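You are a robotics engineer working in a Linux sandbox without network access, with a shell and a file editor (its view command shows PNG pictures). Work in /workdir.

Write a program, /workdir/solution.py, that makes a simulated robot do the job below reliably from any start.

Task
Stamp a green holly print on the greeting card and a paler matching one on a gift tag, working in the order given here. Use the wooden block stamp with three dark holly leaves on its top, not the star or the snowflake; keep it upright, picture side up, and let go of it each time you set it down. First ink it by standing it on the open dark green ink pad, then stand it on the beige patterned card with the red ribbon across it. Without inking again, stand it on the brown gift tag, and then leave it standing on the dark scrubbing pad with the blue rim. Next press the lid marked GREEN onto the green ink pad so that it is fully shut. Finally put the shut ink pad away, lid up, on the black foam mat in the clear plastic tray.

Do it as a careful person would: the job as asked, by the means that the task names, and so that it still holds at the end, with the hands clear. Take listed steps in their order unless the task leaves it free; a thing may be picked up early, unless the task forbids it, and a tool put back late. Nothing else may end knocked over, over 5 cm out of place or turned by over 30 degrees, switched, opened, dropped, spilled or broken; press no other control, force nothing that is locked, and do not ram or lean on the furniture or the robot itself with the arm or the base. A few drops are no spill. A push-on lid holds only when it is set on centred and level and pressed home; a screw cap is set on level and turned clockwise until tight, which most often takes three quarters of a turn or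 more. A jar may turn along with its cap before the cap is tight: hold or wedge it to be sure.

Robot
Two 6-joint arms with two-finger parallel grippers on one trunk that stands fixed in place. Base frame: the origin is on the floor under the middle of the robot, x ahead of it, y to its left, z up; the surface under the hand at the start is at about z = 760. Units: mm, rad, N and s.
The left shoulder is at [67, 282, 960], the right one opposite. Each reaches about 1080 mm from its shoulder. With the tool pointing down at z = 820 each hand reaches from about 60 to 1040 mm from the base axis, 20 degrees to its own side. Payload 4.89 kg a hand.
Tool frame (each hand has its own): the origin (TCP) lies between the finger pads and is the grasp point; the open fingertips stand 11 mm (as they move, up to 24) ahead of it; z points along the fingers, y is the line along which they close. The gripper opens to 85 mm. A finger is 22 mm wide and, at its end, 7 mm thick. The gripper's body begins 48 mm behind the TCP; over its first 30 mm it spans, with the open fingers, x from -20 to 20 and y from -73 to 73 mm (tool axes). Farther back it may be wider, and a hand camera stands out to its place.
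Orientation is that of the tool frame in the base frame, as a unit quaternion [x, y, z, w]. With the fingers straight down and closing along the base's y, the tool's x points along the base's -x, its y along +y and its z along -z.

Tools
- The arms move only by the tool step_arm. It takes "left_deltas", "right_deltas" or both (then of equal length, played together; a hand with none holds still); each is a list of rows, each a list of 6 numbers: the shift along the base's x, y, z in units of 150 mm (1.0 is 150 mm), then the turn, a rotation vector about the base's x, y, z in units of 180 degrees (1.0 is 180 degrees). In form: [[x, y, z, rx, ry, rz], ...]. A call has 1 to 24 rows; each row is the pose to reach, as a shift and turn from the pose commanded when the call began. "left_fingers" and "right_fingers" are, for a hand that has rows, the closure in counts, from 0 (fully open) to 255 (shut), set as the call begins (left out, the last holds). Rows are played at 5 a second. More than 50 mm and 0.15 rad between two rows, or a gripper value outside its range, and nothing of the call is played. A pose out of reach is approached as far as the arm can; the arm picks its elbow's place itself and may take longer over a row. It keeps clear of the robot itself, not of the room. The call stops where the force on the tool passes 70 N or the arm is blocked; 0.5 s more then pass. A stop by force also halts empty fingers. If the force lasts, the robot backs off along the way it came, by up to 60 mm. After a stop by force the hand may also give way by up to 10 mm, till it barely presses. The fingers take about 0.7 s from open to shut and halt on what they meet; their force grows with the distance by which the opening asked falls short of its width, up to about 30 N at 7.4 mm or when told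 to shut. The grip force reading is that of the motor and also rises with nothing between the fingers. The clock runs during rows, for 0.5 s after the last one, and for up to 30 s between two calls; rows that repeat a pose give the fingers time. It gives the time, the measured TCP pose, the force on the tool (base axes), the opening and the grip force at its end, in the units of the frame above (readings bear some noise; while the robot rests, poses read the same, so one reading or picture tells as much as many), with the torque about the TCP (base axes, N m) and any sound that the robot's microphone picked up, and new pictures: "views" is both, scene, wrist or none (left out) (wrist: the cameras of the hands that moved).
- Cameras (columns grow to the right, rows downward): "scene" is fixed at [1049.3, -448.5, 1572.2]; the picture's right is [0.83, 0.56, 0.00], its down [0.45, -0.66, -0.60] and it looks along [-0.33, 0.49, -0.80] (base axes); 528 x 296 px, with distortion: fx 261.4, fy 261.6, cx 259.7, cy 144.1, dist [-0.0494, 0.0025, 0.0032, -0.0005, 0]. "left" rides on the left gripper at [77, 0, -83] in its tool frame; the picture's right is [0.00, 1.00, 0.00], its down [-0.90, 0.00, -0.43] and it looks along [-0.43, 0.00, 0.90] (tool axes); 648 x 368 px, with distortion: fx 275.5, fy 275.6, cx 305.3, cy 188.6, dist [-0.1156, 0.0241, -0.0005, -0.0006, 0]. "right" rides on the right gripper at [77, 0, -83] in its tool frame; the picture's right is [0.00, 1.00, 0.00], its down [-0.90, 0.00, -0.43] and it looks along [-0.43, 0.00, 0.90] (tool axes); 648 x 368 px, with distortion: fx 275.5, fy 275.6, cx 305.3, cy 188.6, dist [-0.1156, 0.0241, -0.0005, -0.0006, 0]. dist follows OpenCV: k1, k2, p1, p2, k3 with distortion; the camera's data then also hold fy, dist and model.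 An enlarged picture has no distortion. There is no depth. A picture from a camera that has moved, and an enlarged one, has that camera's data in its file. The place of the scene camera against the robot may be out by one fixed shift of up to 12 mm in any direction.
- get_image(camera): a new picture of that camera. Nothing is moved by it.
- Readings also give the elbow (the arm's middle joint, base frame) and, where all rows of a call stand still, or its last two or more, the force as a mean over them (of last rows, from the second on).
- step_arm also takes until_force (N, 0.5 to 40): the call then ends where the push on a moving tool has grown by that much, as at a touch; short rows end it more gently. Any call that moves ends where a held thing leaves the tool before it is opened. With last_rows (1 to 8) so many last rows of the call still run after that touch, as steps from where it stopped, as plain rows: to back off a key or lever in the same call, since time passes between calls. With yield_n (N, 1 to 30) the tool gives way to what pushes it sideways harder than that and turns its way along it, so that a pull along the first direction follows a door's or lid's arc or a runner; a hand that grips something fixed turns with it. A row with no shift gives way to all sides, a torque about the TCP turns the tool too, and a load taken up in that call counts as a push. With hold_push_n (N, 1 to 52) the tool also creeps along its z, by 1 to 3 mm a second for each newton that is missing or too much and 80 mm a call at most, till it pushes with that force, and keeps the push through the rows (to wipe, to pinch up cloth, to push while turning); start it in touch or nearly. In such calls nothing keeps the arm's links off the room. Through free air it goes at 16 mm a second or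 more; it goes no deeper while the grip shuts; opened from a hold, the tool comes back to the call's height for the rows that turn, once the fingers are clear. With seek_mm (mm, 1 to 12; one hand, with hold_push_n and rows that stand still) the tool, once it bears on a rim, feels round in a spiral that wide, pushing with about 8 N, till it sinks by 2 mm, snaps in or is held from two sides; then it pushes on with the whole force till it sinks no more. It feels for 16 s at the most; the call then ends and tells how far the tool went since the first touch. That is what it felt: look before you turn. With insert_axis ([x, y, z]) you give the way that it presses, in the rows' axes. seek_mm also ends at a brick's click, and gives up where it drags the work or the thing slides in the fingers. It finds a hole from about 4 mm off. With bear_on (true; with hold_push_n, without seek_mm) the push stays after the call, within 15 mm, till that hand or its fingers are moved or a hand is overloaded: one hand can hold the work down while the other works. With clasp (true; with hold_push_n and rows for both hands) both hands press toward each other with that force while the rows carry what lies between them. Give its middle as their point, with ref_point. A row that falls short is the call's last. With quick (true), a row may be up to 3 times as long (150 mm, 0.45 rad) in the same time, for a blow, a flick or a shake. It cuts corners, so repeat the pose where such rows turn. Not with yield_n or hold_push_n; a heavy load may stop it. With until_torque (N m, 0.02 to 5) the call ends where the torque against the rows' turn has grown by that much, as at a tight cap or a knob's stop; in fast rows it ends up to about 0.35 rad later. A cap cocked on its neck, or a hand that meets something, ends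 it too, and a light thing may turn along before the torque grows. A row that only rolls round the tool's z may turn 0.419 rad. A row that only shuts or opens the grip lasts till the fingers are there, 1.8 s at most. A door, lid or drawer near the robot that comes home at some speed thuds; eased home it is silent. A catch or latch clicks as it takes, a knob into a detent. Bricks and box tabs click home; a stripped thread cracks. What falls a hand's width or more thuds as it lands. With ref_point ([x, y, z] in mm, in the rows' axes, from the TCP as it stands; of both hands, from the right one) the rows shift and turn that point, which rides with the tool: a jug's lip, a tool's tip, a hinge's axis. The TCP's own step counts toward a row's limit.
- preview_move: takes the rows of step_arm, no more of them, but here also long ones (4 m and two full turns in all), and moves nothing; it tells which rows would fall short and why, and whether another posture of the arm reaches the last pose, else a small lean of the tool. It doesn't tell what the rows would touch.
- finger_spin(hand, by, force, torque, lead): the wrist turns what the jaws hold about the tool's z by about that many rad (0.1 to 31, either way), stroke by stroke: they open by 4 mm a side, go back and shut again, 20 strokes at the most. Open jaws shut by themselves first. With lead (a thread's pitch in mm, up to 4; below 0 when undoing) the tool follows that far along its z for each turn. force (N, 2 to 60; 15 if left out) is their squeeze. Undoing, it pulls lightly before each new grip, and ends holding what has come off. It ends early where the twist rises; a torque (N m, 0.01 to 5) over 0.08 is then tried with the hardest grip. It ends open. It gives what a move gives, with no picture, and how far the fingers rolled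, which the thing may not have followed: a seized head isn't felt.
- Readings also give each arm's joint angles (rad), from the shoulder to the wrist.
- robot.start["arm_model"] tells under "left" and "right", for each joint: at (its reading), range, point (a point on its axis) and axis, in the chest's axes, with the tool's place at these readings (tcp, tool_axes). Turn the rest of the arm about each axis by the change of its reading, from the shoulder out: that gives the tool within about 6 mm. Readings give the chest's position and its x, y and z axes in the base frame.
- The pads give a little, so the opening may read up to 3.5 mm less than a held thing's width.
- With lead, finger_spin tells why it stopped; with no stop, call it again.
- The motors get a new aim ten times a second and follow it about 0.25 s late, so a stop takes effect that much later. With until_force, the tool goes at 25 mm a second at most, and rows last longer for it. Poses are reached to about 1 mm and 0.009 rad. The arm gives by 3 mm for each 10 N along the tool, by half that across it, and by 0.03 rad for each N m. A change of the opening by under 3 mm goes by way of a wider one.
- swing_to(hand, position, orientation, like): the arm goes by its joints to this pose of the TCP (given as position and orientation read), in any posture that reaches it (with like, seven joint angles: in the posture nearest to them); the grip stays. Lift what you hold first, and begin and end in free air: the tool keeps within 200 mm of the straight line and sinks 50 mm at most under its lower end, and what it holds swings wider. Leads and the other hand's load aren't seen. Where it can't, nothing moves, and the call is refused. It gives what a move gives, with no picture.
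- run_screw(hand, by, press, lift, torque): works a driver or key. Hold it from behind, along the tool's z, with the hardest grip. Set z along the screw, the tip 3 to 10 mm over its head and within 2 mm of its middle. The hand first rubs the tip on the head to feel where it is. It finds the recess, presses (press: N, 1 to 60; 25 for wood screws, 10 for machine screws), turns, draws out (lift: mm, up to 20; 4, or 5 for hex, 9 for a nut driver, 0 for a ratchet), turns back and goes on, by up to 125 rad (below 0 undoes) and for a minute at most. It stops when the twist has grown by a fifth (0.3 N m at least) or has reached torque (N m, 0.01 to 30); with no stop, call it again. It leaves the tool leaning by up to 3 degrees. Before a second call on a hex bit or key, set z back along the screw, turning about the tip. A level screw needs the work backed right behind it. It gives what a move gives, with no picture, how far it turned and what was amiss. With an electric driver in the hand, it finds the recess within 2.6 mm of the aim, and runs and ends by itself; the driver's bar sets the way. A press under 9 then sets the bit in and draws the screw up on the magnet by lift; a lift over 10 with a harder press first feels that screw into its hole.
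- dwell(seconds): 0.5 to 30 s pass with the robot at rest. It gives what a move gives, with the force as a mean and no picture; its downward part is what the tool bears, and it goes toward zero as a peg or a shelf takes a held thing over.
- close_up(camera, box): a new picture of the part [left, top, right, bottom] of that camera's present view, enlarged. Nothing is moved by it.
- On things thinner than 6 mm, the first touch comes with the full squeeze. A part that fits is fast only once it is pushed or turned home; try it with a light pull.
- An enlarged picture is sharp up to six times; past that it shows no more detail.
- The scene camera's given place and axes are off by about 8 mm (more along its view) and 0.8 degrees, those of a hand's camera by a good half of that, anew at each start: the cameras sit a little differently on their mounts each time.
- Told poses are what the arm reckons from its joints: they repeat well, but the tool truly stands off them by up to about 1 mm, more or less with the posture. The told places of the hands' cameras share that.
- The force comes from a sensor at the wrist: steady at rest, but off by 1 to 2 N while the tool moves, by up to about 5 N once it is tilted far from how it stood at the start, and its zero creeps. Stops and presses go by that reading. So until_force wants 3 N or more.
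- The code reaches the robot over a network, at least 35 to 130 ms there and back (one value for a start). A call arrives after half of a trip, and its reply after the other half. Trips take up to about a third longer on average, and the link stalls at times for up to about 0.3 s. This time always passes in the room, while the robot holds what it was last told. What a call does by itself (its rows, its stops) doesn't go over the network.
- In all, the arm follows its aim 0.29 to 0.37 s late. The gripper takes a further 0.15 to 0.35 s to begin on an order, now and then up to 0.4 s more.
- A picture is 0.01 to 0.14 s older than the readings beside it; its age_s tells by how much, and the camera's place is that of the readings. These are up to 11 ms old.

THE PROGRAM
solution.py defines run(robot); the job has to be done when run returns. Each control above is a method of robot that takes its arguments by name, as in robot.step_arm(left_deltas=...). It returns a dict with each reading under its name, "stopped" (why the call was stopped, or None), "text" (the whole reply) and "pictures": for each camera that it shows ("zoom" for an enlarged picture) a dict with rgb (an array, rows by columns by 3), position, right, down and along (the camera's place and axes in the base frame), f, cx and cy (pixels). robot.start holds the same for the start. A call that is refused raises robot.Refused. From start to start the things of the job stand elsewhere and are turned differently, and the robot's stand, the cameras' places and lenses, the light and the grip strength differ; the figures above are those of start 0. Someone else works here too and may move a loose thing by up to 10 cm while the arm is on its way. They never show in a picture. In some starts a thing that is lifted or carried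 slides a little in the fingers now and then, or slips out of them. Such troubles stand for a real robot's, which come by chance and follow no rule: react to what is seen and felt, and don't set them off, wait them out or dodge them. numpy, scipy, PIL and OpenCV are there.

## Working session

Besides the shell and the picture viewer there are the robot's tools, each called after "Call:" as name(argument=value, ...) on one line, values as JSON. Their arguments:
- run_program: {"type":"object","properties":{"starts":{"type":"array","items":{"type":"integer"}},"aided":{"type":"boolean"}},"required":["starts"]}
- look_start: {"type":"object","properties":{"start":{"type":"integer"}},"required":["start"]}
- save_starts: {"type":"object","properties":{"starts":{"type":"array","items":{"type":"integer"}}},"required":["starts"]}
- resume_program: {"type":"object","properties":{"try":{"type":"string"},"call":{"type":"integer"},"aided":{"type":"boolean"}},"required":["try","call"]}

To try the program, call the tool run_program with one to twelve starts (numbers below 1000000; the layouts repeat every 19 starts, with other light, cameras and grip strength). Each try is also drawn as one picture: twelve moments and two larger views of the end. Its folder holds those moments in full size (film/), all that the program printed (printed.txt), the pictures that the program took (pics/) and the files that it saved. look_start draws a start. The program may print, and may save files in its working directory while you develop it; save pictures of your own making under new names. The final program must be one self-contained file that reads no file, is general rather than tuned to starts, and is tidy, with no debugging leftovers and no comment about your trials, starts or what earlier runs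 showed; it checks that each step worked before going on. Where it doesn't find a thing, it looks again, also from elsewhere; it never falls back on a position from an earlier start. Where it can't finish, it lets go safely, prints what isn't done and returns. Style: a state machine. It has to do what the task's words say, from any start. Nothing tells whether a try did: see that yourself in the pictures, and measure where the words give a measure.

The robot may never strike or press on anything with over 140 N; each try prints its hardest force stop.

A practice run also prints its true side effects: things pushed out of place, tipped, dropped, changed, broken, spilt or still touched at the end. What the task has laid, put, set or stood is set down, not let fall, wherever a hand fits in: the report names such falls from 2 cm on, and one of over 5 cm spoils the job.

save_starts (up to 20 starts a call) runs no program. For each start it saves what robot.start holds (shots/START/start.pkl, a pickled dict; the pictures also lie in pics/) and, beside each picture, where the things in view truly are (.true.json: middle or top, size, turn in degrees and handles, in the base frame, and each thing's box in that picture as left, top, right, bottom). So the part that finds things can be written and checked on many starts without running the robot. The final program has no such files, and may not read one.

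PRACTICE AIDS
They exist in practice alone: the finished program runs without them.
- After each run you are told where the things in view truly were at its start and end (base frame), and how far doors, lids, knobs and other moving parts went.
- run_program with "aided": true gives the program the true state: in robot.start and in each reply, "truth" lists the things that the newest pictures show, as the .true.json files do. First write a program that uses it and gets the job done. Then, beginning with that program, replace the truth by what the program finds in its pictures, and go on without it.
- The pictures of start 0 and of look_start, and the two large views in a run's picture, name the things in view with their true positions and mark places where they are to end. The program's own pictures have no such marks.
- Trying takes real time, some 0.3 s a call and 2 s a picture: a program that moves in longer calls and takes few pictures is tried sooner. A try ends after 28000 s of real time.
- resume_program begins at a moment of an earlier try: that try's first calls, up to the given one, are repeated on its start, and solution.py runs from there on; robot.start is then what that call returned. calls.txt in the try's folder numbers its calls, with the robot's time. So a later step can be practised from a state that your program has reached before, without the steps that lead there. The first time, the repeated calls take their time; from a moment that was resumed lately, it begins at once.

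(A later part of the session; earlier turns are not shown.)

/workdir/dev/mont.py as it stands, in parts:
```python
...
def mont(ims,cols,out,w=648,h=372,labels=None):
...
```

Call:
run_program(starts=[20,21,22,23,25,26,27,28,29,30,31,32], aided=true)

```text
start 20: the program ran to its end; ended at 62 s after 66 calls; force stops 0; side effects: none; picture: runs/011_start20/film.png
truly, at the start (base frame, mm): holly stamp middle [572.0, 113.0, 772.0], turned 93.0 degrees; green ink pad middle [936.0, 176.0, 768.0], turned 40.0 degrees; acetate card front middle [895.0, -82.0, 761.0], turned -137.0 degrees; kraft gift tag middle [732.0, -10.0, 760.0], turned 77.0 degrees; stamp scrubbing pad middle [562.0, 11.0, 767.0], turned -178.0 degrees; black foam stamping mat middle [855.0, -285.0, 770.0], turned -103.0 degrees; felt ink blender middle [582.0, 350.0, 793.0], turned -90.0 degrees; stamping platform lid middle [730.0, 390.0, 780.0], turned to -0.2 degrees (shut 0.0, open 115.0); square stamp block middle [690.0, 165.0, 766.0], turned -99.0 degrees; greeting cling stamp middle [725.0, 390.0, 775.0], turned -90.0 degrees; stamping platform middle [730.0, 390.0, 772.0], turned -90.0 degrees; scalloped stamp block middle [430.0, -150.0, 772.0], turned -90.0 degrees; cream gift tag middle [585.0, -140.0, 760.0], turned 7.0 degrees; green ink pad lid middle [800.0, 160.0, 766.0], turned -90.0 degrees; eraser middle [580.0, 440.0, 766.0], turned -70.0 degrees; embossing machine crank middle [775.0, 556.0, 906.0], turned to 0.0 degrees (shut 0.0, open 360.0)
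truly, at the end (base frame, mm): holly stamp middle [572.0, 113.0, 772.0], turned 93.0 degrees; green ink pad middle [936.0, 176.0, 768.0], turned 40.0 degrees; acetate card front middle [895.0, -82.0, 761.0], turned -137.0 degrees; kraft gift tag middle [732.0, -10.0, 760.0], turned 77.0 degrees; stamp scrubbing pad middle [562.0, 11.0, 767.0], turned -178.0 degrees; black foam stamping mat middle [855.0, -285.0, 770.0], turned -103.0 degrees; clear plastic tray middle [870.0, -288.0, 775.0], turned -104.0 degrees; red pearl sticker middle [766.0, -183.0, 762.0], turned -90.0 degrees; red pearl sticker middle [756.0, -181.0, 762.0], turned -90.0 degrees; red pearl sticker middle [768.0, -172.0, 762.0], turned -90.0 degrees; red pearl sticker middle [758.0, -170.0, 762.0], turned -90.0 degrees; red pearl sticker middle [771.0, -162.0, 762.0], turned -90.0 degrees; red pearl sticker middle [747.0, -169.0, 762.0], turned -90.0 degrees; red pearl sticker middle [760.0, -160.0, 762.0], turned -90.0 degrees; red pearl sticker middle [772.0, -151.0, 762.0], turned -90.0 degrees; red pearl sticker middle [749.0, -158.0, 762.0], turned -90.0 degrees
truly, parts that move: stamping platform lid turns from 0 (shut) to 115 (open) degrees: -0.2 at the start, -0.2 to -0.2 on the way, -0.2 at the end; embossing machine crank turns from 0 (shut) to 360 (open) degrees: 0 at the start, 0 to 0 on the way, 0 at the end; stamp cleaner pump slides from 0 (shut) to 6 (open) mm: -0 at the start, -0 to -0 on the way, -0 at the end; seal press lever turns from 24 (shut) to 0 (open) degrees: 24 at the start, 24 to 24 on the way, 24 at the end

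start 21: the program ran to its end; ended at 64 s after 66 calls; force stops 0; side effects: none; picture: runs/011_start21/film.png
truly, at the start (base frame, mm): holly stamp middle [742.0, 306.0, 772.0], turned 120.0 degrees; green ink pad middle [897.0, 201.0, 768.0], turned 89.0 degrees; acetate card front middle [845.0, -32.0, 761.0], turned -137.0 degrees; kraft gift tag middle [516.0, 201.0, 760.0], turned -82.0 degrees; stamp scrubbing pad middle [594.0, 92.0, 767.0], turned 8.0 degrees; black foam stamping mat middle [805.0, -235.0, 770.0], turned -103.0 degrees; cream gift tag middle [535.0, -90.0, 760.0], turned 7.0 degrees; pearl sticker sheet middle [699.0, -108.0, 760.0], turned -100.0 degrees; gem sticker sheet middle [685.0, -38.0, 760.0], turned -72.0 degrees; gold border sticker middle [703.0, -34.0, 761.0], turned -72.0 degrees; felt ink blender middle [532.0, 400.0, 793.0], turned -90.0 degrees; white card blank middle [553.0, -335.0, 760.0], turned 1.0 degrees; scalloped stamp block middle [380.0, -100.0, 772.0], turned -90.0 degrees; stamping platform lid middle [680.0, 440.0, 780.0], turned to -0.2 degrees (shut 0.0, open 115.0); greeting cling stamp middle [675.0, 440.0, 775.0], turned -90.0 degrees; embossing machine crank middle [725.0, 606.0, 906.0], turned to 0.0 degrees (shut 0.0, open 360.0)
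truly, at the end (base frame, mm): holly stamp middle [742.0, 306.0, 772.0], turned 120.0 degrees; green ink pad middle [897.0, 201.0, 768.0], turned 89.0 degrees; acetate card front middle [845.0, -32.0, 761.0], turned -137.0 degrees; kraft gift tag middle [516.0, 201.0, 760.0], turned -82.0 degrees; stamp scrubbing pad middle [594.0, 92.0, 767.0], turned 8.0 degrees; black foam stamping mat middle [805.0, -235.0, 770.0], turned -103.0 degrees; clear plastic tray middle [820.0, -238.0, 775.0], turned -104.0 degrees; red pearl sticker middle [716.0, -133.0, 762.0], turned -90.0 degrees; red pearl sticker middle [706.0, -131.0, 762.0], turned -90.0 degrees; red pearl sticker middle [718.0, -122.0, 762.0], turned -90.0 degrees; red pearl sticker middle [708.0, -120.0, 762.0], turned -90.0 degrees; red pearl sticker middle [721.0, -112.0, 762.0], turned -90.0 degrees; red pearl sticker middle [697.0, -119.0, 762.0], turned -90.0 degrees; red pearl sticker middle [710.0, -110.0, 762.0], turned -90.0 degrees; red pearl sticker middle [722.0, -101.0, 762.0], turned -90.0 degrees; red pearl sticker middle [699.0, -108.0, 762.0], turned -90.0 degrees
truly, parts that move: stamping platform lid turns from 0 (shut) to 115 (open) degrees: -0.2 at the start, -0.2 to -0.2 on the way, -0.2 at the end; embossing machine crank turns from 0 (shut) to 360 (open) degrees: 0 at the start, 0 to 0 on the way, 0 at the end; seal press lever turns from 24 (shut) to 0 (open) degrees: 24 at the start, 24 to 24 on the way, 24 at the end; stamp cleaner pump slides from 0 (shut) to 6 (open) mm: -0 at the start, -0 to -0 on the way, -0 at the end

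start 22: the program ran to its end; ended at 66 s after 66 calls; force stops 0; side effects: none; picture: runs/011_start22/film.png
truly, at the start (base frame, mm): holly stamp middle [731.0, 241.0, 772.0], turned 7.0 degrees; green ink pad middle [913.0, 200.0, 768.0], turned -13.0 degrees; acetate card front middle [895.0, -82.0, 761.0], turned -137.0 degrees; kraft gift tag middle [725.0, 49.0, 760.0], turned 134.0 degrees; stamp scrubbing pad middle [561.0, 22.0, 767.0], turned -172.0 degrees; black foam stamping mat middle [855.0, -285.0, 770.0], turned -103.0 degrees; cream gift tag middle [585.0, -140.0, 760.0], turned 7.0 degrees; scalloped stamp block middle [430.0, -150.0, 772.0], turned -90.0 degrees; star stamp middle [450.0, 250.0, 772.0], turned -90.0 degrees; white card blank middle [603.0, -385.0, 760.0], turned 1.0 degrees; felt ink blender middle [582.0, 350.0, 793.0], turned -90.0 degrees; pearl sticker sheet middle [749.0, -158.0, 760.0], turned -100.0 degrees; gem sticker sheet middle [735.0, -88.0, 760.0], turned -72.0 degrees; snowflake stamp middle [450.0, 350.0, 772.0], turned -90.0 degrees; gold border sticker middle [753.0, -84.0, 761.0], turned -72.0 degrees; square stamp block middle [690.0, 165.0, 766.0], turned -99.0 degrees
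truly, at the end (base frame, mm): holly stamp middle [731.0, 241.0, 772.0], turned 7.0 degrees; green ink pad middle [913.0, 200.0, 768.0], turned -13.0 degrees; acetate card front middle [895.0, -82.0, 761.0], turned -137.0 degrees; kraft gift tag middle [725.0, 49.0, 760.0], turned 134.0 degrees; stamp scrubbing pad middle [561.0, 22.0, 767.0], turned -172.0 degrees; black foam stamping mat middle [855.0, -285.0, 770.0], turned -103.0 degrees; clear plastic tray middle [870.0, -288.0, 775.0], turned -104.0 degrees; red pearl sticker middle [766.0, -183.0, 762.0], turned -90.0 degrees; red pearl sticker middle [756.0, -181.0, 762.0], turned -90.0 degrees; red pearl sticker middle [768.0, -172.0, 762.0], turned -90.0 degrees; red pearl sticker middle [758.0, -170.0, 762.0], turned -90.0 degrees; red pearl sticker middle [771.0, -162.0, 762.0], turned -90.0 degrees; red pearl sticker middle [747.0, -169.0, 762.0], turned -90.0 degrees; red pearl sticker middle [760.0, -160.0, 762.0], turned -90.0 degrees; red pearl sticker middle [772.0, -151.0, 762.0], turned -90.0 degrees; red pearl sticker middle [749.0, -158.0, 762.0], turned -90.0 degrees
truly, parts that move: stamp cleaner pump slides from 0 (shut) to 6 (open) mm: -0 at the start, -0 to -0 on the way, -0 at the end; stamping platform lid turns from 0 (shut) to 115 (open) degrees: -0.2 at the start, -0.2 to -0.2 on the way, -0.2 at the end; seal press lever turns from 24 (shut) to 0 (open) degrees: 24 at the start, 24 to 24 on the way, 24 at the end

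start 23: the program ran to its end; ended at 62 s after 66 calls; force stops 0; side effects: none; picture: runs/011_start23/film.png
truly, at the start (base frame, mm): holly stamp middle [838.0, 318.0, 772.0], turned 0.0 degrees; green ink pad middle [920.0, 220.0, 768.0], turned -90.0 degrees; acetate card front middle [895.0, -32.0, 761.0], turned -137.0 degrees; kraft gift tag middle [636.0, 120.0, 760.0], turned -104.0 degrees; stamp scrubbing pad middle [563.0, 7.0, 767.0], turned 179.0 degrees; black foam stamping mat middle [855.0, -235.0, 770.0], turned -103.0 degrees; felt ink blender middle [582.0, 400.0, 793.0], turned -90.0 degrees; snowflake stamp middle [450.0, 400.0, 772.0], turned -90.0 degrees; eraser middle [580.0, 490.0, 766.0], turned -70.0 degrees; star stamp middle [450.0, 300.0, 772.0], turned -90.0 degrees; white card blank middle [603.0, -335.0, 760.0], turned 1.0 degrees; stamping platform lid middle [730.0, 440.0, 780.0], turned to -0.2 degrees (shut 0.0, open 115.0); greeting cling stamp middle [725.0, 440.0, 775.0], turned -90.0 degrees; stamping platform middle [730.0, 440.0, 772.0], turned -90.0 degrees; cream gift tag middle [585.0, -90.0, 760.0], turned 7.0 degrees; pearl sticker sheet middle [749.0, -108.0, 760.0], turned -100.0 degrees
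truly, at the end (base frame, mm): holly stamp middle [838.0, 318.0, 772.0], turned 0.0 degrees; green ink pad middle [920.0, 220.0, 768.0], turned -90.0 degrees; acetate card front middle [895.0, -32.0, 761.0], turned -137.0 degrees; kraft gift tag middle [636.0, 120.0, 760.0], turned -104.0 degrees; stamp scrubbing pad middle [563.0, 7.0, 767.0], turned 179.0 degrees; black foam stamping mat middle [855.0, -235.0, 770.0], turned -103.0 degrees; clear plastic tray middle [870.0, -238.0, 775.0], turned -104.0 degrees; red pearl sticker middle [766.0, -133.0, 762.0], turned -90.0 degrees; red pearl sticker middle [756.0, -131.0, 762.0], turned -90.0 degrees; red pearl sticker middle [768.0, -122.0, 762.0], turned -90.0 degrees; red pearl sticker middle [758.0, -120.0, 762.0], turned -90.0 degrees; red pearl sticker middle [771.0, -112.0, 762.0], turned -90.0 degrees; red pearl sticker middle [747.0, -119.0, 762.0], turned -90.0 degrees; red pearl sticker middle [760.0, -110.0, 762.0], turned -90.0 degrees; red pearl sticker middle [772.0, -101.0, 762.0], turned -90.0 degrees; red pearl sticker middle [749.0, -108.0, 762.0], turned -90.0 degrees
truly, parts that move: stamping platform lid turns from 0 (shut) to 115 (open) degrees: -0.2 at the start, -0.2 to -0.2 on the way, -0.2 at the end; stamp cleaner pump slides from 0 (shut) to 6 (open) mm: -0 at the start, -0 to -0 on the way, -0 at the end; seal press lever turns from 24 (shut) to 0 (open) degrees: 24 at the start, 24 to 24 on the way, 24 at the end

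start 25: the program ran to its end; ended at 63 s after 66 calls; force stops 0; side effects: none; picture: runs/011_start25/film.png
truly, at the start (base frame, mm): holly stamp middle [794.0, 319.0, 772.0], turned 42.0 degrees; green ink pad middle [943.0, 233.0, 768.0], turned -29.0 degrees; acetate card front middle [895.0, -32.0, 761.0], turned -137.0 degrees; kraft gift tag middle [720.0, 80.0, 760.0], turned 0.0 degrees; stamp scrubbing pad middle [641.0, 53.0, 767.0], turned 96.0 degrees; black foam stamping mat middle [855.0, -235.0, 770.0], turned -103.0 degrees; felt ink blender middle [582.0, 400.0, 793.0], turned -90.0 degrees; stamping platform lid middle [730.0, 440.0, 780.0], turned to -0.2 degrees (shut 0.0, open 115.0); greeting cling stamp middle [725.0, 440.0, 775.0], turned -90.0 degrees; stamping platform middle [730.0, 440.0, 772.0], turned -90.0 degrees; scalloped stamp block middle [430.0, -100.0, 772.0], turned -90.0 degrees; embossing machine crank middle [775.0, 606.0, 906.0], turned to 0.0 degrees (shut 0.0, open 360.0); eraser middle [580.0, 490.0, 766.0], turned -70.0 degrees; cream gift tag middle [585.0, -90.0, 760.0], turned 7.0 degrees; white card blank middle [603.0, -335.0, 760.0], turned 1.0 degrees; square stamp block middle [690.0, 215.0, 766.0], turned -99.0 degrees
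truly, at the end (base frame, mm): holly stamp middle [794.0, 319.0, 772.0], turned 42.0 degrees; green ink pad middle [943.0, 233.0, 768.0], turned -29.0 degrees; acetate card front middle [895.0, -32.0, 761.0], turned -137.0 degrees; kraft gift tag middle [720.0, 80.0, 760.0], turned 0.0 degrees; stamp scrubbing pad middle [641.0, 53.0, 767.0], turned 96.0 degrees; black foam stamping mat middle [855.0, -235.0, 770.0], turned -103.0 degrees; clear plastic tray middle [870.0, -238.0, 775.0], turned -104.0 degrees; red pearl sticker middle [766.0, -133.0, 762.0], turned -90.0 degrees; red pearl sticker middle [756.0, -131.0, 762.0], turned -90.0 degrees; red pearl sticker middle [768.0, -122.0, 762.0], turned -90.0 degrees; red pearl sticker middle [758.0, -120.0, 762.0], turned -90.0 degrees; red pearl sticker middle [771.0, -112.0, 762.0], turned -90.0 degrees; red pearl sticker middle [747.0, -119.0, 762.0], turned -90.0 degrees; red pearl sticker middle [760.0, -110.0, 762.0], turned -90.0 degrees; red pearl sticker middle [772.0, -101.0, 762.0], turned -90.0 degrees; red pearl sticker middle [749.0, -108.0, 762.0], turned -90.0 degrees
truly, parts that move: stamping platform lid turns from 0 (shut) to 115 (open) degrees: -0.2 at the start, -0.2 to -0.2 on the way, -0.2 at the end; embossing machine crank turns from 0 (shut) to 360 (open) degrees: 0 at the start, 0 to 0 on the way, 0 at the end; stamp cleaner pump slides from 0 (shut) to 6 (open) mm: -0 at the start, -0 to -0 on the way, -0 at the end; seal press lever turns from 24 (shut) to 0 (open) degrees: 24 at the start, 24 to 24 on the way, 24 at the end

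start 26: the program ran to its end; ended at 65 s after 66 calls; force stops 0; side effects: none; picture: runs/011_start26/film.png
truly, at the start (base frame, mm): holly stamp middle [522.0, 203.0, 772.0], turned 6.0 degrees; green ink pad middle [893.0, 166.0, 768.0], turned -2.0 degrees; acetate card front middle [845.0, -82.0, 761.0], turned -137.0 degrees; kraft gift tag middle [670.0, 30.0, 760.0], turned 0.0 degrees; stamp scrubbing pad middle [553.0, -6.0, 767.0], turned -156.0 degrees; black foam stamping mat middle [805.0, -285.0, 770.0], turned -103.0 degrees; white card blank middle [553.0, -385.0, 760.0], turned 1.0 degrees; felt ink blender middle [532.0, 350.0, 793.0], turned -90.0 degrees; pearl sticker sheet middle [699.0, -158.0, 760.0], turned -100.0 degrees; cream gift tag middle [535.0, -140.0, 760.0], turned 7.0 degrees; gem sticker sheet middle [685.0, -88.0, 760.0], turned -72.0 degrees; clear plastic tray middle [820.0, -288.0, 775.0], turned -104.0 degrees; star stamp middle [400.0, 250.0, 772.0], turned -90.0 degrees; snowflake stamp middle [400.0, 350.0, 772.0], turned -90.0 degrees; gold border sticker middle [703.0, -84.0, 761.0], turned -72.0 degrees; black fine liner middle [643.0, -498.0, 766.0], turned -177.0 degrees
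truly, at the end (base frame, mm): holly stamp middle [522.0, 203.0, 772.0], turned 6.0 degrees; green ink pad middle [893.0, 166.0, 768.0], turned -2.0 degrees; acetate card front middle [845.0, -82.0, 761.0], turned -137.0 degrees; kraft gift tag middle [670.0, 30.0, 760.0], turned 0.0 degrees; stamp scrubbing pad middle [553.0, -6.0, 767.0], turned -156.0 degrees; black foam stamping mat middle [805.0, -285.0, 770.0], turned -103.0 degrees; clear plastic tray middle [820.0, -288.0, 775.0], turned -104.0 degrees; red pearl sticker middle [716.0, -183.0, 762.0], turned -90.0 degrees; red pearl sticker middle [706.0, -181.0, 762.0], turned -90.0 degrees; red pearl sticker middle [718.0, -172.0, 762.0], turned -90.0 degrees; red pearl sticker middle [708.0, -170.0, 762.0], turned -90.0 degrees; red pearl sticker middle [721.0, -162.0, 762.0], turned -90.0 degrees; red pearl sticker middle [697.0, -169.0, 762.0], turned -90.0 degrees; red pearl sticker middle [710.0, -160.0, 762.0], turned -90.0 degrees; red pearl sticker middle [722.0, -151.0, 762.0], turned -90.0 degrees; red pearl sticker middle [699.0, -158.0, 762.0], turned -90.0 degrees
truly, parts that move: stamping platform lid turns from 0 (shut) to 115 (open) degrees: -0.2 at the start, -0.2 to -0.2 on the way, -0.2 at the end; stamp cleaner pump slides from 0 (shut) to 6 (open) mm: -0 at the start, -0 to -0 on the way, -0 at the end

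start 27: the program ran to its end; ended at 65 s after 66 calls; force stops 0; side effects: none; picture: runs/011_start27/film.png
truly, at the start (base frame, mm): holly stamp middle [562.0, 208.0, 772.0], turned 21.0 degrees; green ink pad middle [840.0, 185.0, 768.0], turned -97.0 degrees; acetate card front middle [845.0, -82.0, 761.0], turned -137.0 degrees; kraft gift tag middle [670.0, 30.0, 760.0], turned 0.0 degrees; stamp scrubbing pad middle [530.0, 20.0, 767.0], turned -55.0 degrees; black foam stamping mat middle [805.0, -285.0, 770.0], turned -103.0 degrees; felt ink blender middle [532.0, 350.0, 793.0], turned -90.0 degrees; stamping platform lid middle [680.0, 390.0, 780.0], turned to -0.2 degrees (shut 0.0, open 115.0); greeting cling stamp middle [675.0, 390.0, 775.0], turned -90.0 degrees; stamping platform middle [680.0, 390.0, 772.0], turned -90.0 degrees; eraser middle [530.0, 440.0, 766.0], turned -70.0 degrees; embossing machine crank middle [725.0, 556.0, 906.0], turned to 0.0 degrees (shut 0.0, open 360.0); square stamp block middle [640.0, 165.0, 766.0], turned -99.0 degrees; snowflake stamp middle [400.0, 350.0, 772.0], turned -90.0 degrees; cream gift tag middle [535.0, -140.0, 760.0], turned 7.0 degrees; pearl sticker sheet middle [699.0, -158.0, 760.0], turned -100.0 degrees
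truly, at the end (base frame, mm): holly stamp middle [562.0, 208.0, 772.0], turned 21.0 degrees; green ink pad middle [840.0, 185.0, 768.0], turned -97.0 degrees; acetate card front middle [845.0, -82.0, 761.0], turned -137.0 degrees; kraft gift tag middle [670.0, 30.0, 760.0], turned 0.0 degrees; stamp scrubbing pad middle [530.0, 20.0, 767.0], turned -55.0 degrees; black foam stamping mat middle [805.0, -285.0, 770.0], turned -103.0 degrees; clear plastic tray middle [820.0, -288.0, 775.0], turned -104.0 degrees; red pearl sticker middle [716.0, -183.0, 762.0], turned -90.0 degrees; red pearl sticker middle [706.0, -181.0, 762.0], turned -90.0 degrees; red pearl sticker middle [718.0, -172.0, 762.0], turned -90.0 degrees; red pearl sticker middle [708.0, -170.0, 762.0], turned -90.0 degrees; red pearl sticker middle [721.0, -162.0, 762.0], turned -90.0 degrees; red pearl sticker middle [697.0, -169.0, 762.0], turned -90.0 degrees; red pearl sticker middle [710.0, -160.0, 762.0], turned -90.0 degrees; red pearl sticker middle [722.0, -151.0, 762.0], turned -90.0 degrees; red pearl sticker middle [699.0, -158.0, 762.0], turned -90.0 degrees
truly, parts that move: stamping platform lid turns from 0 (shut) to 115 (open) degrees: -0.2 at the start, -0.2 to -0.2 on the way, -0.2 at the end; embossing machine crank turns from 0 (shut) to 360 (open) degrees: 0 at the start, 0 to 0 on the way, 0 at the end; stamp cleaner pump slides from 0 (shut) to 6 (open) mm: -0 at the start, -0 to -0 on the way, -0 at the end; seal press lever turns from 24 (shut) to 0 (open) degrees: 24 at the start, 24 to 24 on the way, 24 at the end

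start 28: the program ran to its end; ended at 64 s after 66 calls; force stops 0; side effects: none; picture: runs/011_start28/film.png
truly, at the start (base frame, mm): holly stamp middle [755.0, 46.0, 772.0], turned 28.0 degrees; green ink pad middle [915.0, 160.0, 768.0], turned 161.0 degrees; acetate card front middle [895.0, -82.0, 761.0], turned -137.0 degrees; kraft gift tag middle [658.0, -166.0, 760.0], turned -10.0 degrees; stamp scrubbing pad middle [644.0, 28.0, 767.0], turned 90.0 degrees; black foam stamping mat middle [855.0, -285.0, 770.0], turned -103.0 degrees; star stamp middle [450.0, 250.0, 772.0], turned -90.0 degrees; felt ink blender middle [582.0, 350.0, 793.0], turned -90.0 degrees; cream gift tag middle [585.0, -140.0, 760.0], turned 7.0 degrees; square stamp block middle [690.0, 165.0, 766.0], turned -99.0 degrees; snowflake stamp middle [450.0, 350.0, 772.0], turned -90.0 degrees; scalloped stamp block middle [430.0, -150.0, 772.0], turned -90.0 degrees; white card blank middle [603.0, -385.0, 760.0], turned 1.0 degrees; pearl sticker sheet middle [749.0, -158.0, 760.0], turned -100.0 degrees; gem sticker sheet middle [735.0, -88.0, 760.0], turned -72.0 degrees; eraser middle [580.0, 440.0, 766.0], turned -70.0 degrees
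truly, at the end (base frame, mm): holly stamp middle [755.0, 46.0, 772.0], turned 28.0 degrees; green ink pad middle [915.0, 160.0, 768.0], turned 161.0 degrees; acetate card front middle [895.0, -82.0, 761.0], turned -137.0 degrees; kraft gift tag middle [658.0, -166.0, 760.0], turned -10.0 degrees; stamp scrubbing pad middle [644.0, 28.0, 767.0], turned 90.0 degrees; black foam stamping mat middle [855.0, -285.0, 770.0], turned -103.0 degrees; clear plastic tray middle [870.0, -288.0, 775.0], turned -104.0 degrees; red pearl sticker middle [766.0, -183.0, 762.0], turned -90.0 degrees; red pearl sticker middle [756.0, -181.0, 762.0], turned -90.0 degrees; red pearl sticker middle [768.0, -172.0, 762.0], turned -90.0 degrees; red pearl sticker middle [758.0, -170.0, 762.0], turned -90.0 degrees; red pearl sticker middle [771.0, -162.0, 762.0], turned -90.0 degrees; red pearl sticker middle [747.0, -169.0, 762.0], turned -90.0 degrees; red pearl sticker middle [760.0, -160.0, 762.0], turned -90.0 degrees; red pearl sticker middle [772.0, -151.0, 762.0], turned -90.0 degrees; red pearl sticker middle [749.0, -158.0, 762.0], turned -90.0 degrees
truly, parts that move: stamp cleaner pump slides from 0 (shut) to 6 (open) mm: -0 at the start, -0 to -0 on the way, -0 at the end; stamping platform lid turns from 0 (shut) to 115 (open) degrees: -0.2 at the start, -0.2 to -0.2 on the way, -0.2 at the end; seal press lever turns from 24 (shut) to 0 (open) degrees: 24 at the start, 24 to 24 on the way, 24 at the end

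start 29: the program ran to its end; ended at 64 s after 66 calls; force stops 0; side effects: none; picture: runs/011_start29/film.png
truly, at the start (base frame, mm): holly stamp middle [615.0, 263.0, 772.0], turned 57.0 degrees; green ink pad middle [900.0, 156.0, 768.0], turned -111.0 degrees; acetate card front middle [895.0, -82.0, 761.0], turned -137.0 degrees; kraft gift tag middle [670.0, 65.0, 760.0], turned 178.0 degrees; stamp scrubbing pad middle [560.0, 71.0, 767.0], turned 61.0 degrees; black foam stamping mat middle [855.0, -285.0, 770.0], turned -103.0 degrees; stamping platform lid middle [730.0, 390.0, 780.0], turned to -0.2 degrees (shut 0.0, open 115.0); greeting cling stamp middle [725.0, 390.0, 775.0], turned -90.0 degrees; stamping platform middle [730.0, 390.0, 772.0], turned -90.0 degrees; embossing machine crank middle [775.0, 556.0, 906.0], turned to 0.0 degrees (shut 0.0, open 360.0); felt ink blender middle [582.0, 350.0, 793.0], turned -90.0 degrees; eraser middle [580.0, 440.0, 766.0], turned -70.0 degrees; square stamp block middle [690.0, 165.0, 766.0], turned -99.0 degrees; cream gift tag middle [585.0, -140.0, 760.0], turned 7.0 degrees; scalloped stamp block middle [430.0, -150.0, 772.0], turned -90.0 degrees; green ink pad lid middle [800.0, 160.0, 766.0], turned -90.0 degrees
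truly, at the end (base frame, mm): holly stamp middle [615.0, 263.0, 772.0], turned 57.0 degrees; green ink pad middle [900.0, 156.0, 768.0], turned -111.0 degrees; acetate card front middle [895.0, -82.0, 761.0], turned -137.0 degrees; kraft gift tag middle [670.0, 65.0, 760.0], turned 178.0 degrees; stamp scrubbing pad middle [560.0, 71.0, 767.0], turned 61.0 degrees; black foam stamping mat middle [855.0, -285.0, 770.0], turned -103.0 degrees; clear plastic tray middle [870.0, -288.0, 775.0], turned -104.0 degrees; red pearl sticker middle [766.0, -183.0, 762.0], turned -90.0 degrees; red pearl sticker middle [756.0, -181.0, 762.0], turned -90.0 degrees; red pearl sticker middle [768.0, -172.0, 762.0], turned -90.0 degrees; red pearl sticker middle [758.0, -170.0, 762.0], turned -90.0 degrees; red pearl sticker middle [771.0, -162.0, 762.0], turned -90.0 degrees; red pearl sticker middle [747.0, -169.0, 762.0], turned -90.0 degrees; red pearl sticker middle [760.0, -160.0, 762.0], turned -90.0 degrees; red pearl sticker middle [772.0, -151.0, 762.0], turned -90.0 degrees; red pearl sticker middle [749.0, -158.0, 762.0], turned -90.0 degrees
truly, parts that move: stamping platform lid turns from 0 (shut) to 115 (open) degrees: -0.2 at the start, -0.2 to -0.2 on the way, -0.2 at the end; embossing machine crank turns from 0 (shut) to 360 (open) degrees: 0 at the start, 0 to 0 on the way, 0 at the end; stamp cleaner pump slides from 0 (shut) to 6 (open) mm: -0 at the start, -0 to -0 on the way, -0 at the end; seal press lever turns from 24 (shut) to 0 (open) degrees: 24 at the start, 24 to 24 on the way, 24 at the end

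start 30: the program ran to its end; ended at 66 s after 66 calls; force stops 0; side effects: none; picture: runs/011_start30/film.png
truly, at the start (base frame, mm): holly stamp middle [511.0, 170.0, 772.0], turned 163.0 degrees; green ink pad middle [863.0, 157.0, 768.0], turned -132.0 degrees; acetate card front middle [845.0, -82.0, 761.0], turned -137.0 degrees; kraft gift tag middle [674.0, 8.0, 760.0], turned -145.0 degrees; stamp scrubbing pad middle [539.0, 41.0, 767.0], turned 178.0 degrees; black foam stamping mat middle [805.0, -285.0, 770.0], turned -103.0 degrees; square stamp block middle [640.0, 165.0, 766.0], turned -99.0 degrees; felt ink blender middle [532.0, 350.0, 793.0], turned -90.0 degrees; pearl sticker sheet middle [699.0, -158.0, 760.0], turned -100.0 degrees; clear plastic tray middle [820.0, -288.0, 775.0], turned -104.0 degrees; green ink pad lid middle [750.0, 160.0, 766.0], turned -90.0 degrees; stamping platform lid middle [680.0, 390.0, 780.0], turned to -0.2 degrees (shut 0.0, open 115.0); greeting cling stamp middle [675.0, 390.0, 775.0], turned -90.0 degrees; white card blank middle [553.0, -385.0, 760.0], turned 1.0 degrees; stamping platform middle [680.0, 390.0, 772.0], turned -90.0 degrees; gem sticker sheet middle [685.0, -88.0, 760.0], turned -72.0 degrees
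truly, at the end (base frame, mm): holly stamp middle [511.0, 170.0, 772.0], turned 163.0 degrees; green ink pad middle [863.0, 157.0, 768.0], turned -132.0 degrees; acetate card front middle [845.0, -82.0, 761.0], turned -137.0 degrees; kraft gift tag middle [674.0, 8.0, 760.0], turned -145.0 degrees; stamp scrubbing pad middle [539.0, 41.0, 767.0], turned 178.0 degrees; black foam stamping mat middle [805.0, -285.0, 770.0], turned -103.0 degrees; clear plastic tray middle [820.0, -288.0, 775.0], turned -104.0 degrees; red pearl sticker middle [716.0, -183.0, 762.0], turned -90.0 degrees; red pearl sticker middle [706.0, -181.0, 762.0], turned -90.0 degrees; red pearl sticker middle [718.0, -172.0, 762.0], turned -90.0 degrees; red pearl sticker middle [708.0, -170.0, 762.0], turned -90.0 degrees; red pearl sticker middle [721.0, -162.0, 762.0], turned -90.0 degrees; red pearl sticker middle [697.0, -169.0, 762.0], turned -90.0 degrees; red pearl sticker middle [710.0, -160.0, 762.0], turned -90.0 degrees; red pearl sticker middle [722.0, -151.0, 762.0], turned -90.0 degrees; red pearl sticker middle [699.0, -158.0, 762.0], turned -90.0 degrees
truly, parts that move: stamping platform lid turns from 0 (shut) to 115 (open) degrees: -0.2 at the start, -0.2 to -0.2 on the way, -0.2 at the end; stamp cleaner pump slides from 0 (shut) to 6 (open) mm: -0 at the start, -0 to -0 on the way, -0 at the end; seal press lever turns from 24 (shut) to 0 (open) degrees: 24 at the start, 24 to 24 on the way, 24 at the end

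start 31: the program ran to its end; ended at 67 s after 66 calls; force stops 0; side effects: none; picture: runs/011_start31/film.png
truly, at the start (base frame, mm): holly stamp middle [732.0, 248.0, 772.0], turned -100.0 degrees; green ink pad middle [870.0, 170.0, 768.0], turned -90.0 degrees; acetate card front middle [845.0, -82.0, 761.0], turned -137.0 degrees; kraft gift tag middle [670.0, 30.0, 760.0], turned 0.0 degrees; stamp scrubbing pad middle [583.0, -6.0, 767.0], turned -96.0 degrees; black foam stamping mat middle [805.0, -285.0, 770.0], turned -103.0 degrees; cream gift tag middle [535.0, -140.0, 760.0], turned 7.0 degrees; pearl sticker sheet middle [699.0, -158.0, 760.0], turned -100.0 degrees; stamping platform lid middle [680.0, 390.0, 780.0], turned to -0.2 degrees (shut 0.0, open 115.0); greeting cling stamp middle [675.0, 390.0, 775.0], turned -90.0 degrees; embossing machine crank middle [725.0, 556.0, 906.0], turned to 0.0 degrees (shut 0.0, open 360.0); felt ink blender middle [532.0, 350.0, 793.0], turned -90.0 degrees; stamping platform middle [680.0, 390.0, 772.0], turned -90.0 degrees; gem sticker sheet middle [685.0, -88.0, 760.0], turned -72.0 degrees; white card blank middle [553.0, -385.0, 760.0], turned 1.0 degrees; gold border sticker middle [703.0, -84.0, 761.0], turned -72.0 degrees
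truly, at the end (base frame, mm): holly stamp middle [732.0, 248.0, 772.0], turned -100.0 degrees; green ink pad middle [870.0, 170.0, 768.0], turned -90.0 degrees; acetate card front middle [845.0, -82.0, 761.0], turned -137.0 degrees; kraft gift tag middle [670.0, 30.0, 760.0], turned 0.0 degrees; stamp scrubbing pad middle [583.0, -6.0, 767.0], turned -96.0 degrees; black foam stamping mat middle [805.0, -285.0, 770.0], turned -103.0 degrees; clear plastic tray middle [820.0, -288.0, 775.0], turned -104.0 degrees; red pearl sticker middle [716.0, -183.0, 762.0], turned -90.0 degrees; red pearl sticker middle [706.0, -181.0, 762.0], turned -90.0 degrees; red pearl sticker middle [718.0, -172.0, 762.0], turned -90.0 degrees; red pearl sticker middle [708.0, -170.0, 762.0], turned -90.0 degrees; red pearl sticker middle [721.0, -162.0, 762.0], turned -90.0 degrees; red pearl sticker middle [697.0, -169.0, 762.0], turned -90.0 degrees; red pearl sticker middle [710.0, -160.0, 762.0], turned -90.0 degrees; red pearl sticker middle [722.0, -151.0, 762.0], turned -90.0 degrees; red pearl sticker middle [699.0, -158.0, 762.0], turned -90.0 degrees
truly, parts that move: stamping platform lid turns from 0 (shut) to 115 (open) degrees: -0.2 at the start, -0.2 to -0.2 on the way, -0.2 at the end; embossing machine crank turns from 0 (shut) to 360 (open) degrees: 0 at the start, 0 to 0 on the way, 0 at the end; stamp cleaner pump slides from 0 (shut) to 6 (open) mm: -0 at the start, -0 to -0 on the way, -0 at the end; seal press lever turns from 24 (shut) to 0 (open) degrees: 24 at the start, 24 to 24 on the way, 24 at the end

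start 32: the program ran to its end; ended at 62 s after 66 calls; force stops 0; side effects: none; picture: runs/011_start32/film.png
truly, at the start (base frame, mm): holly stamp middle [622.0, 194.0, 772.0], turned -78.0 degrees; green ink pad middle [895.0, 137.0, 768.0], turned -121.0 degrees; acetate card front middle [845.0, -132.0, 761.0], turned -137.0 degrees; kraft gift tag middle [529.0, -80.0, 760.0], turned 93.0 degrees; stamp scrubbing pad middle [524.0, 80.0, 767.0], turned -76.0 degrees; black foam stamping mat middle [805.0, -335.0, 770.0], turned -103.0 degrees; felt ink blender middle [532.0, 300.0, 793.0], turned -90.0 degrees; stamping platform lid middle [680.0, 340.0, 780.0], turned to -0.2 degrees (shut 0.0, open 115.0); greeting cling stamp middle [675.0, 340.0, 775.0], turned -90.0 degrees; embossing machine crank middle [725.0, 506.0, 906.0], turned to 0.0 degrees (shut 0.0, open 360.0); stamping platform middle [680.0, 340.0, 772.0], turned -90.0 degrees; eraser middle [530.0, 390.0, 766.0], turned -70.0 degrees; white card blank middle [553.0, -435.0, 760.0], turned 1.0 degrees; pearl sticker sheet middle [699.0, -208.0, 760.0], turned -100.0 degrees; clear plastic tray middle [820.0, -338.0, 775.0], turned -104.0 degrees; snowflake stamp middle [400.0, 300.0, 772.0], turned -90.0 degrees
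truly, at the end (base frame, mm): holly stamp middle [622.0, 194.0, 772.0], turned -78.0 degrees; green ink pad middle [895.0, 137.0, 768.0], turned -121.0 degrees; acetate card front middle [845.0, -132.0, 761.0], turned -137.0 degrees; kraft gift tag middle [529.0, -80.0, 760.0], turned 93.0 degrees; stamp scrubbing pad middle [524.0, 80.0, 767.0], turned -76.0 degrees; black foam stamping mat middle [805.0, -335.0, 770.0], turned -103.0 degrees; clear plastic tray middle [820.0, -338.0, 775.0], turned -104.0 degrees; red pearl sticker middle [716.0, -233.0, 762.0], turned -90.0 degrees; red pearl sticker middle [706.0, -231.0, 762.0], turned -90.0 degrees; red pearl sticker middle [718.0, -222.0, 762.0], turned -90.0 degrees; red pearl sticker middle [708.0, -220.0, 762.0], turned -90.0 degrees; red pearl sticker middle [721.0, -212.0, 762.0], turned -90.0 degrees; red pearl sticker middle [697.0, -219.0, 762.0], turned -90.0 degrees; red pearl sticker middle [710.0, -210.0, 762.0], turned -90.0 degrees; red pearl sticker middle [722.0, -201.0, 762.0], turned -90.0 degrees; red pearl sticker middle [699.0, -208.0, 762.0], turned -90.0 degrees
truly, parts that move: stamping platform lid turns from 0 (shut) to 115 (open) degrees: -0.2 at the start, -0.2 to -0.2 on the way, -0.2 at the end; embossing machine crank turns from 0 (shut) to 360 (open) degrees: 0 at the start, 0 to 0 on the way, 0 at the end; seal press lever turns from 24 (shut) to 0 (open) degrees: 24 at the start, 24 to 24 on the way, 24 at the end
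```

```bash
cd /workdir; cat > dev/data.py <<'E'
import pickle, glob, re
def load():
    D={}
    for f in sorted(glob.glob('/workdir/runs/01[01]_start*/data.pkl')):
        D[int(re.search(r'start(\d+)',f).group(1))]=pickle.load(open(f,'rb'))
    return D
NAMES={'stamp':'holly stamp','pad':'green ink pad','lid':'green ink pad lid','card':'acetate card front','tag':'kraft gift tag','scrubber':'stamp scrubbing pad','mat':'black foam stamping mat'}
E
python3 - <<'E'
import sys; sys.path.insert(0,'dev')
from data import *; from mont import mont
D=load(); d=D[28]
ims=[e['pic']['rgb'][:,:,::-1] for e in d[:8]]+[e['pic']['rgb'][:,:,::-1] for e in d[8:15]]
mont(ims,3,'view/m.png',labels=[e['side']+' '+e['tag'] for e in d])
import numpy as np
for s,d in D.items():
    print(s,[tuple(np.median(e['pic']['rgb'][:200].reshape(-1,3),0).astype(int).tolist()) for e in d[4:8]], tuple(np.percentile(d[14]['zoom']['rgb'].reshape(-1,3),80,axis=0).astype(int).tolist()), tuple(np.percentile(d[15]['zoom']['rgb'].reshape(-1,3),80,axis=0).astype(int).tolist()))
E
```

```text
19 [(125, 112, 89), (122, 107, 83), (107, 94, 70), (119, 104, 80)] (195, 198, 213) (178, 184, 199)
5 [(104, 97, 78), (107, 98, 78), (97, 88, 66), (110, 101, 78)] (202, 213, 232) (175, 187, 205)
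20 [(102, 93, 73), (110, 98, 74), (100, 89, 65), (105, 93, 71)] (174, 178, 189) (179, 186, 199)
21 [(103, 95, 75), (117, 107, 85), (91, 83, 63), (101, 92, 72)] (182, 193, 213) (192, 204, 225)
22 [(113, 106, 85), (112, 102, 77), (99, 89, 66), (108, 97, 75)] (187, 195, 211) (201, 212, 230)
23 [(110, 105, 85), (110, 103, 80), (115, 106, 82), (111, 103, 80)] (189, 202, 222) (187, 201, 222)
25 [(103, 94, 74), (113, 101, 77), (92, 81, 61), (124, 110, 84)] (188, 192, 206) (164, 169, 181)
26 [(92, 84, 66), (110, 98, 73), (89, 77, 56), (91, 80, 61)] (173, 177, 189) (174, 178, 190)
27 [(111, 101, 80), (128, 115, 86), (100, 89, 66), (109, 98, 75)] (191, 199, 213) (186, 193, 208)
28 [(127, 114, 96), (127, 114, 92), (107, 95, 73), (117, 105, 84)] (195, 202, 222) (176, 183, 202)
29 [(90, 80, 61), (101, 88, 64), (93, 80, 57), (90, 78, 57)] (166, 164, 169) (151, 152, 159)
30 [(112, 107, 88), (114, 108, 84), (91, 85, 66), (108, 102, 82)] (177, 193, 215) (181, 198, 221)
31 [(81, 74, 59), (88, 80, 61), (82, 73, 54), (85, 76, 59)] (161, 168, 183) (144, 150, 164)
32 [(113, 103, 82), (108, 99, 77), (86, 78, 59), (105, 95, 74)] (188, 197, 213) (197, 208, 226)
```

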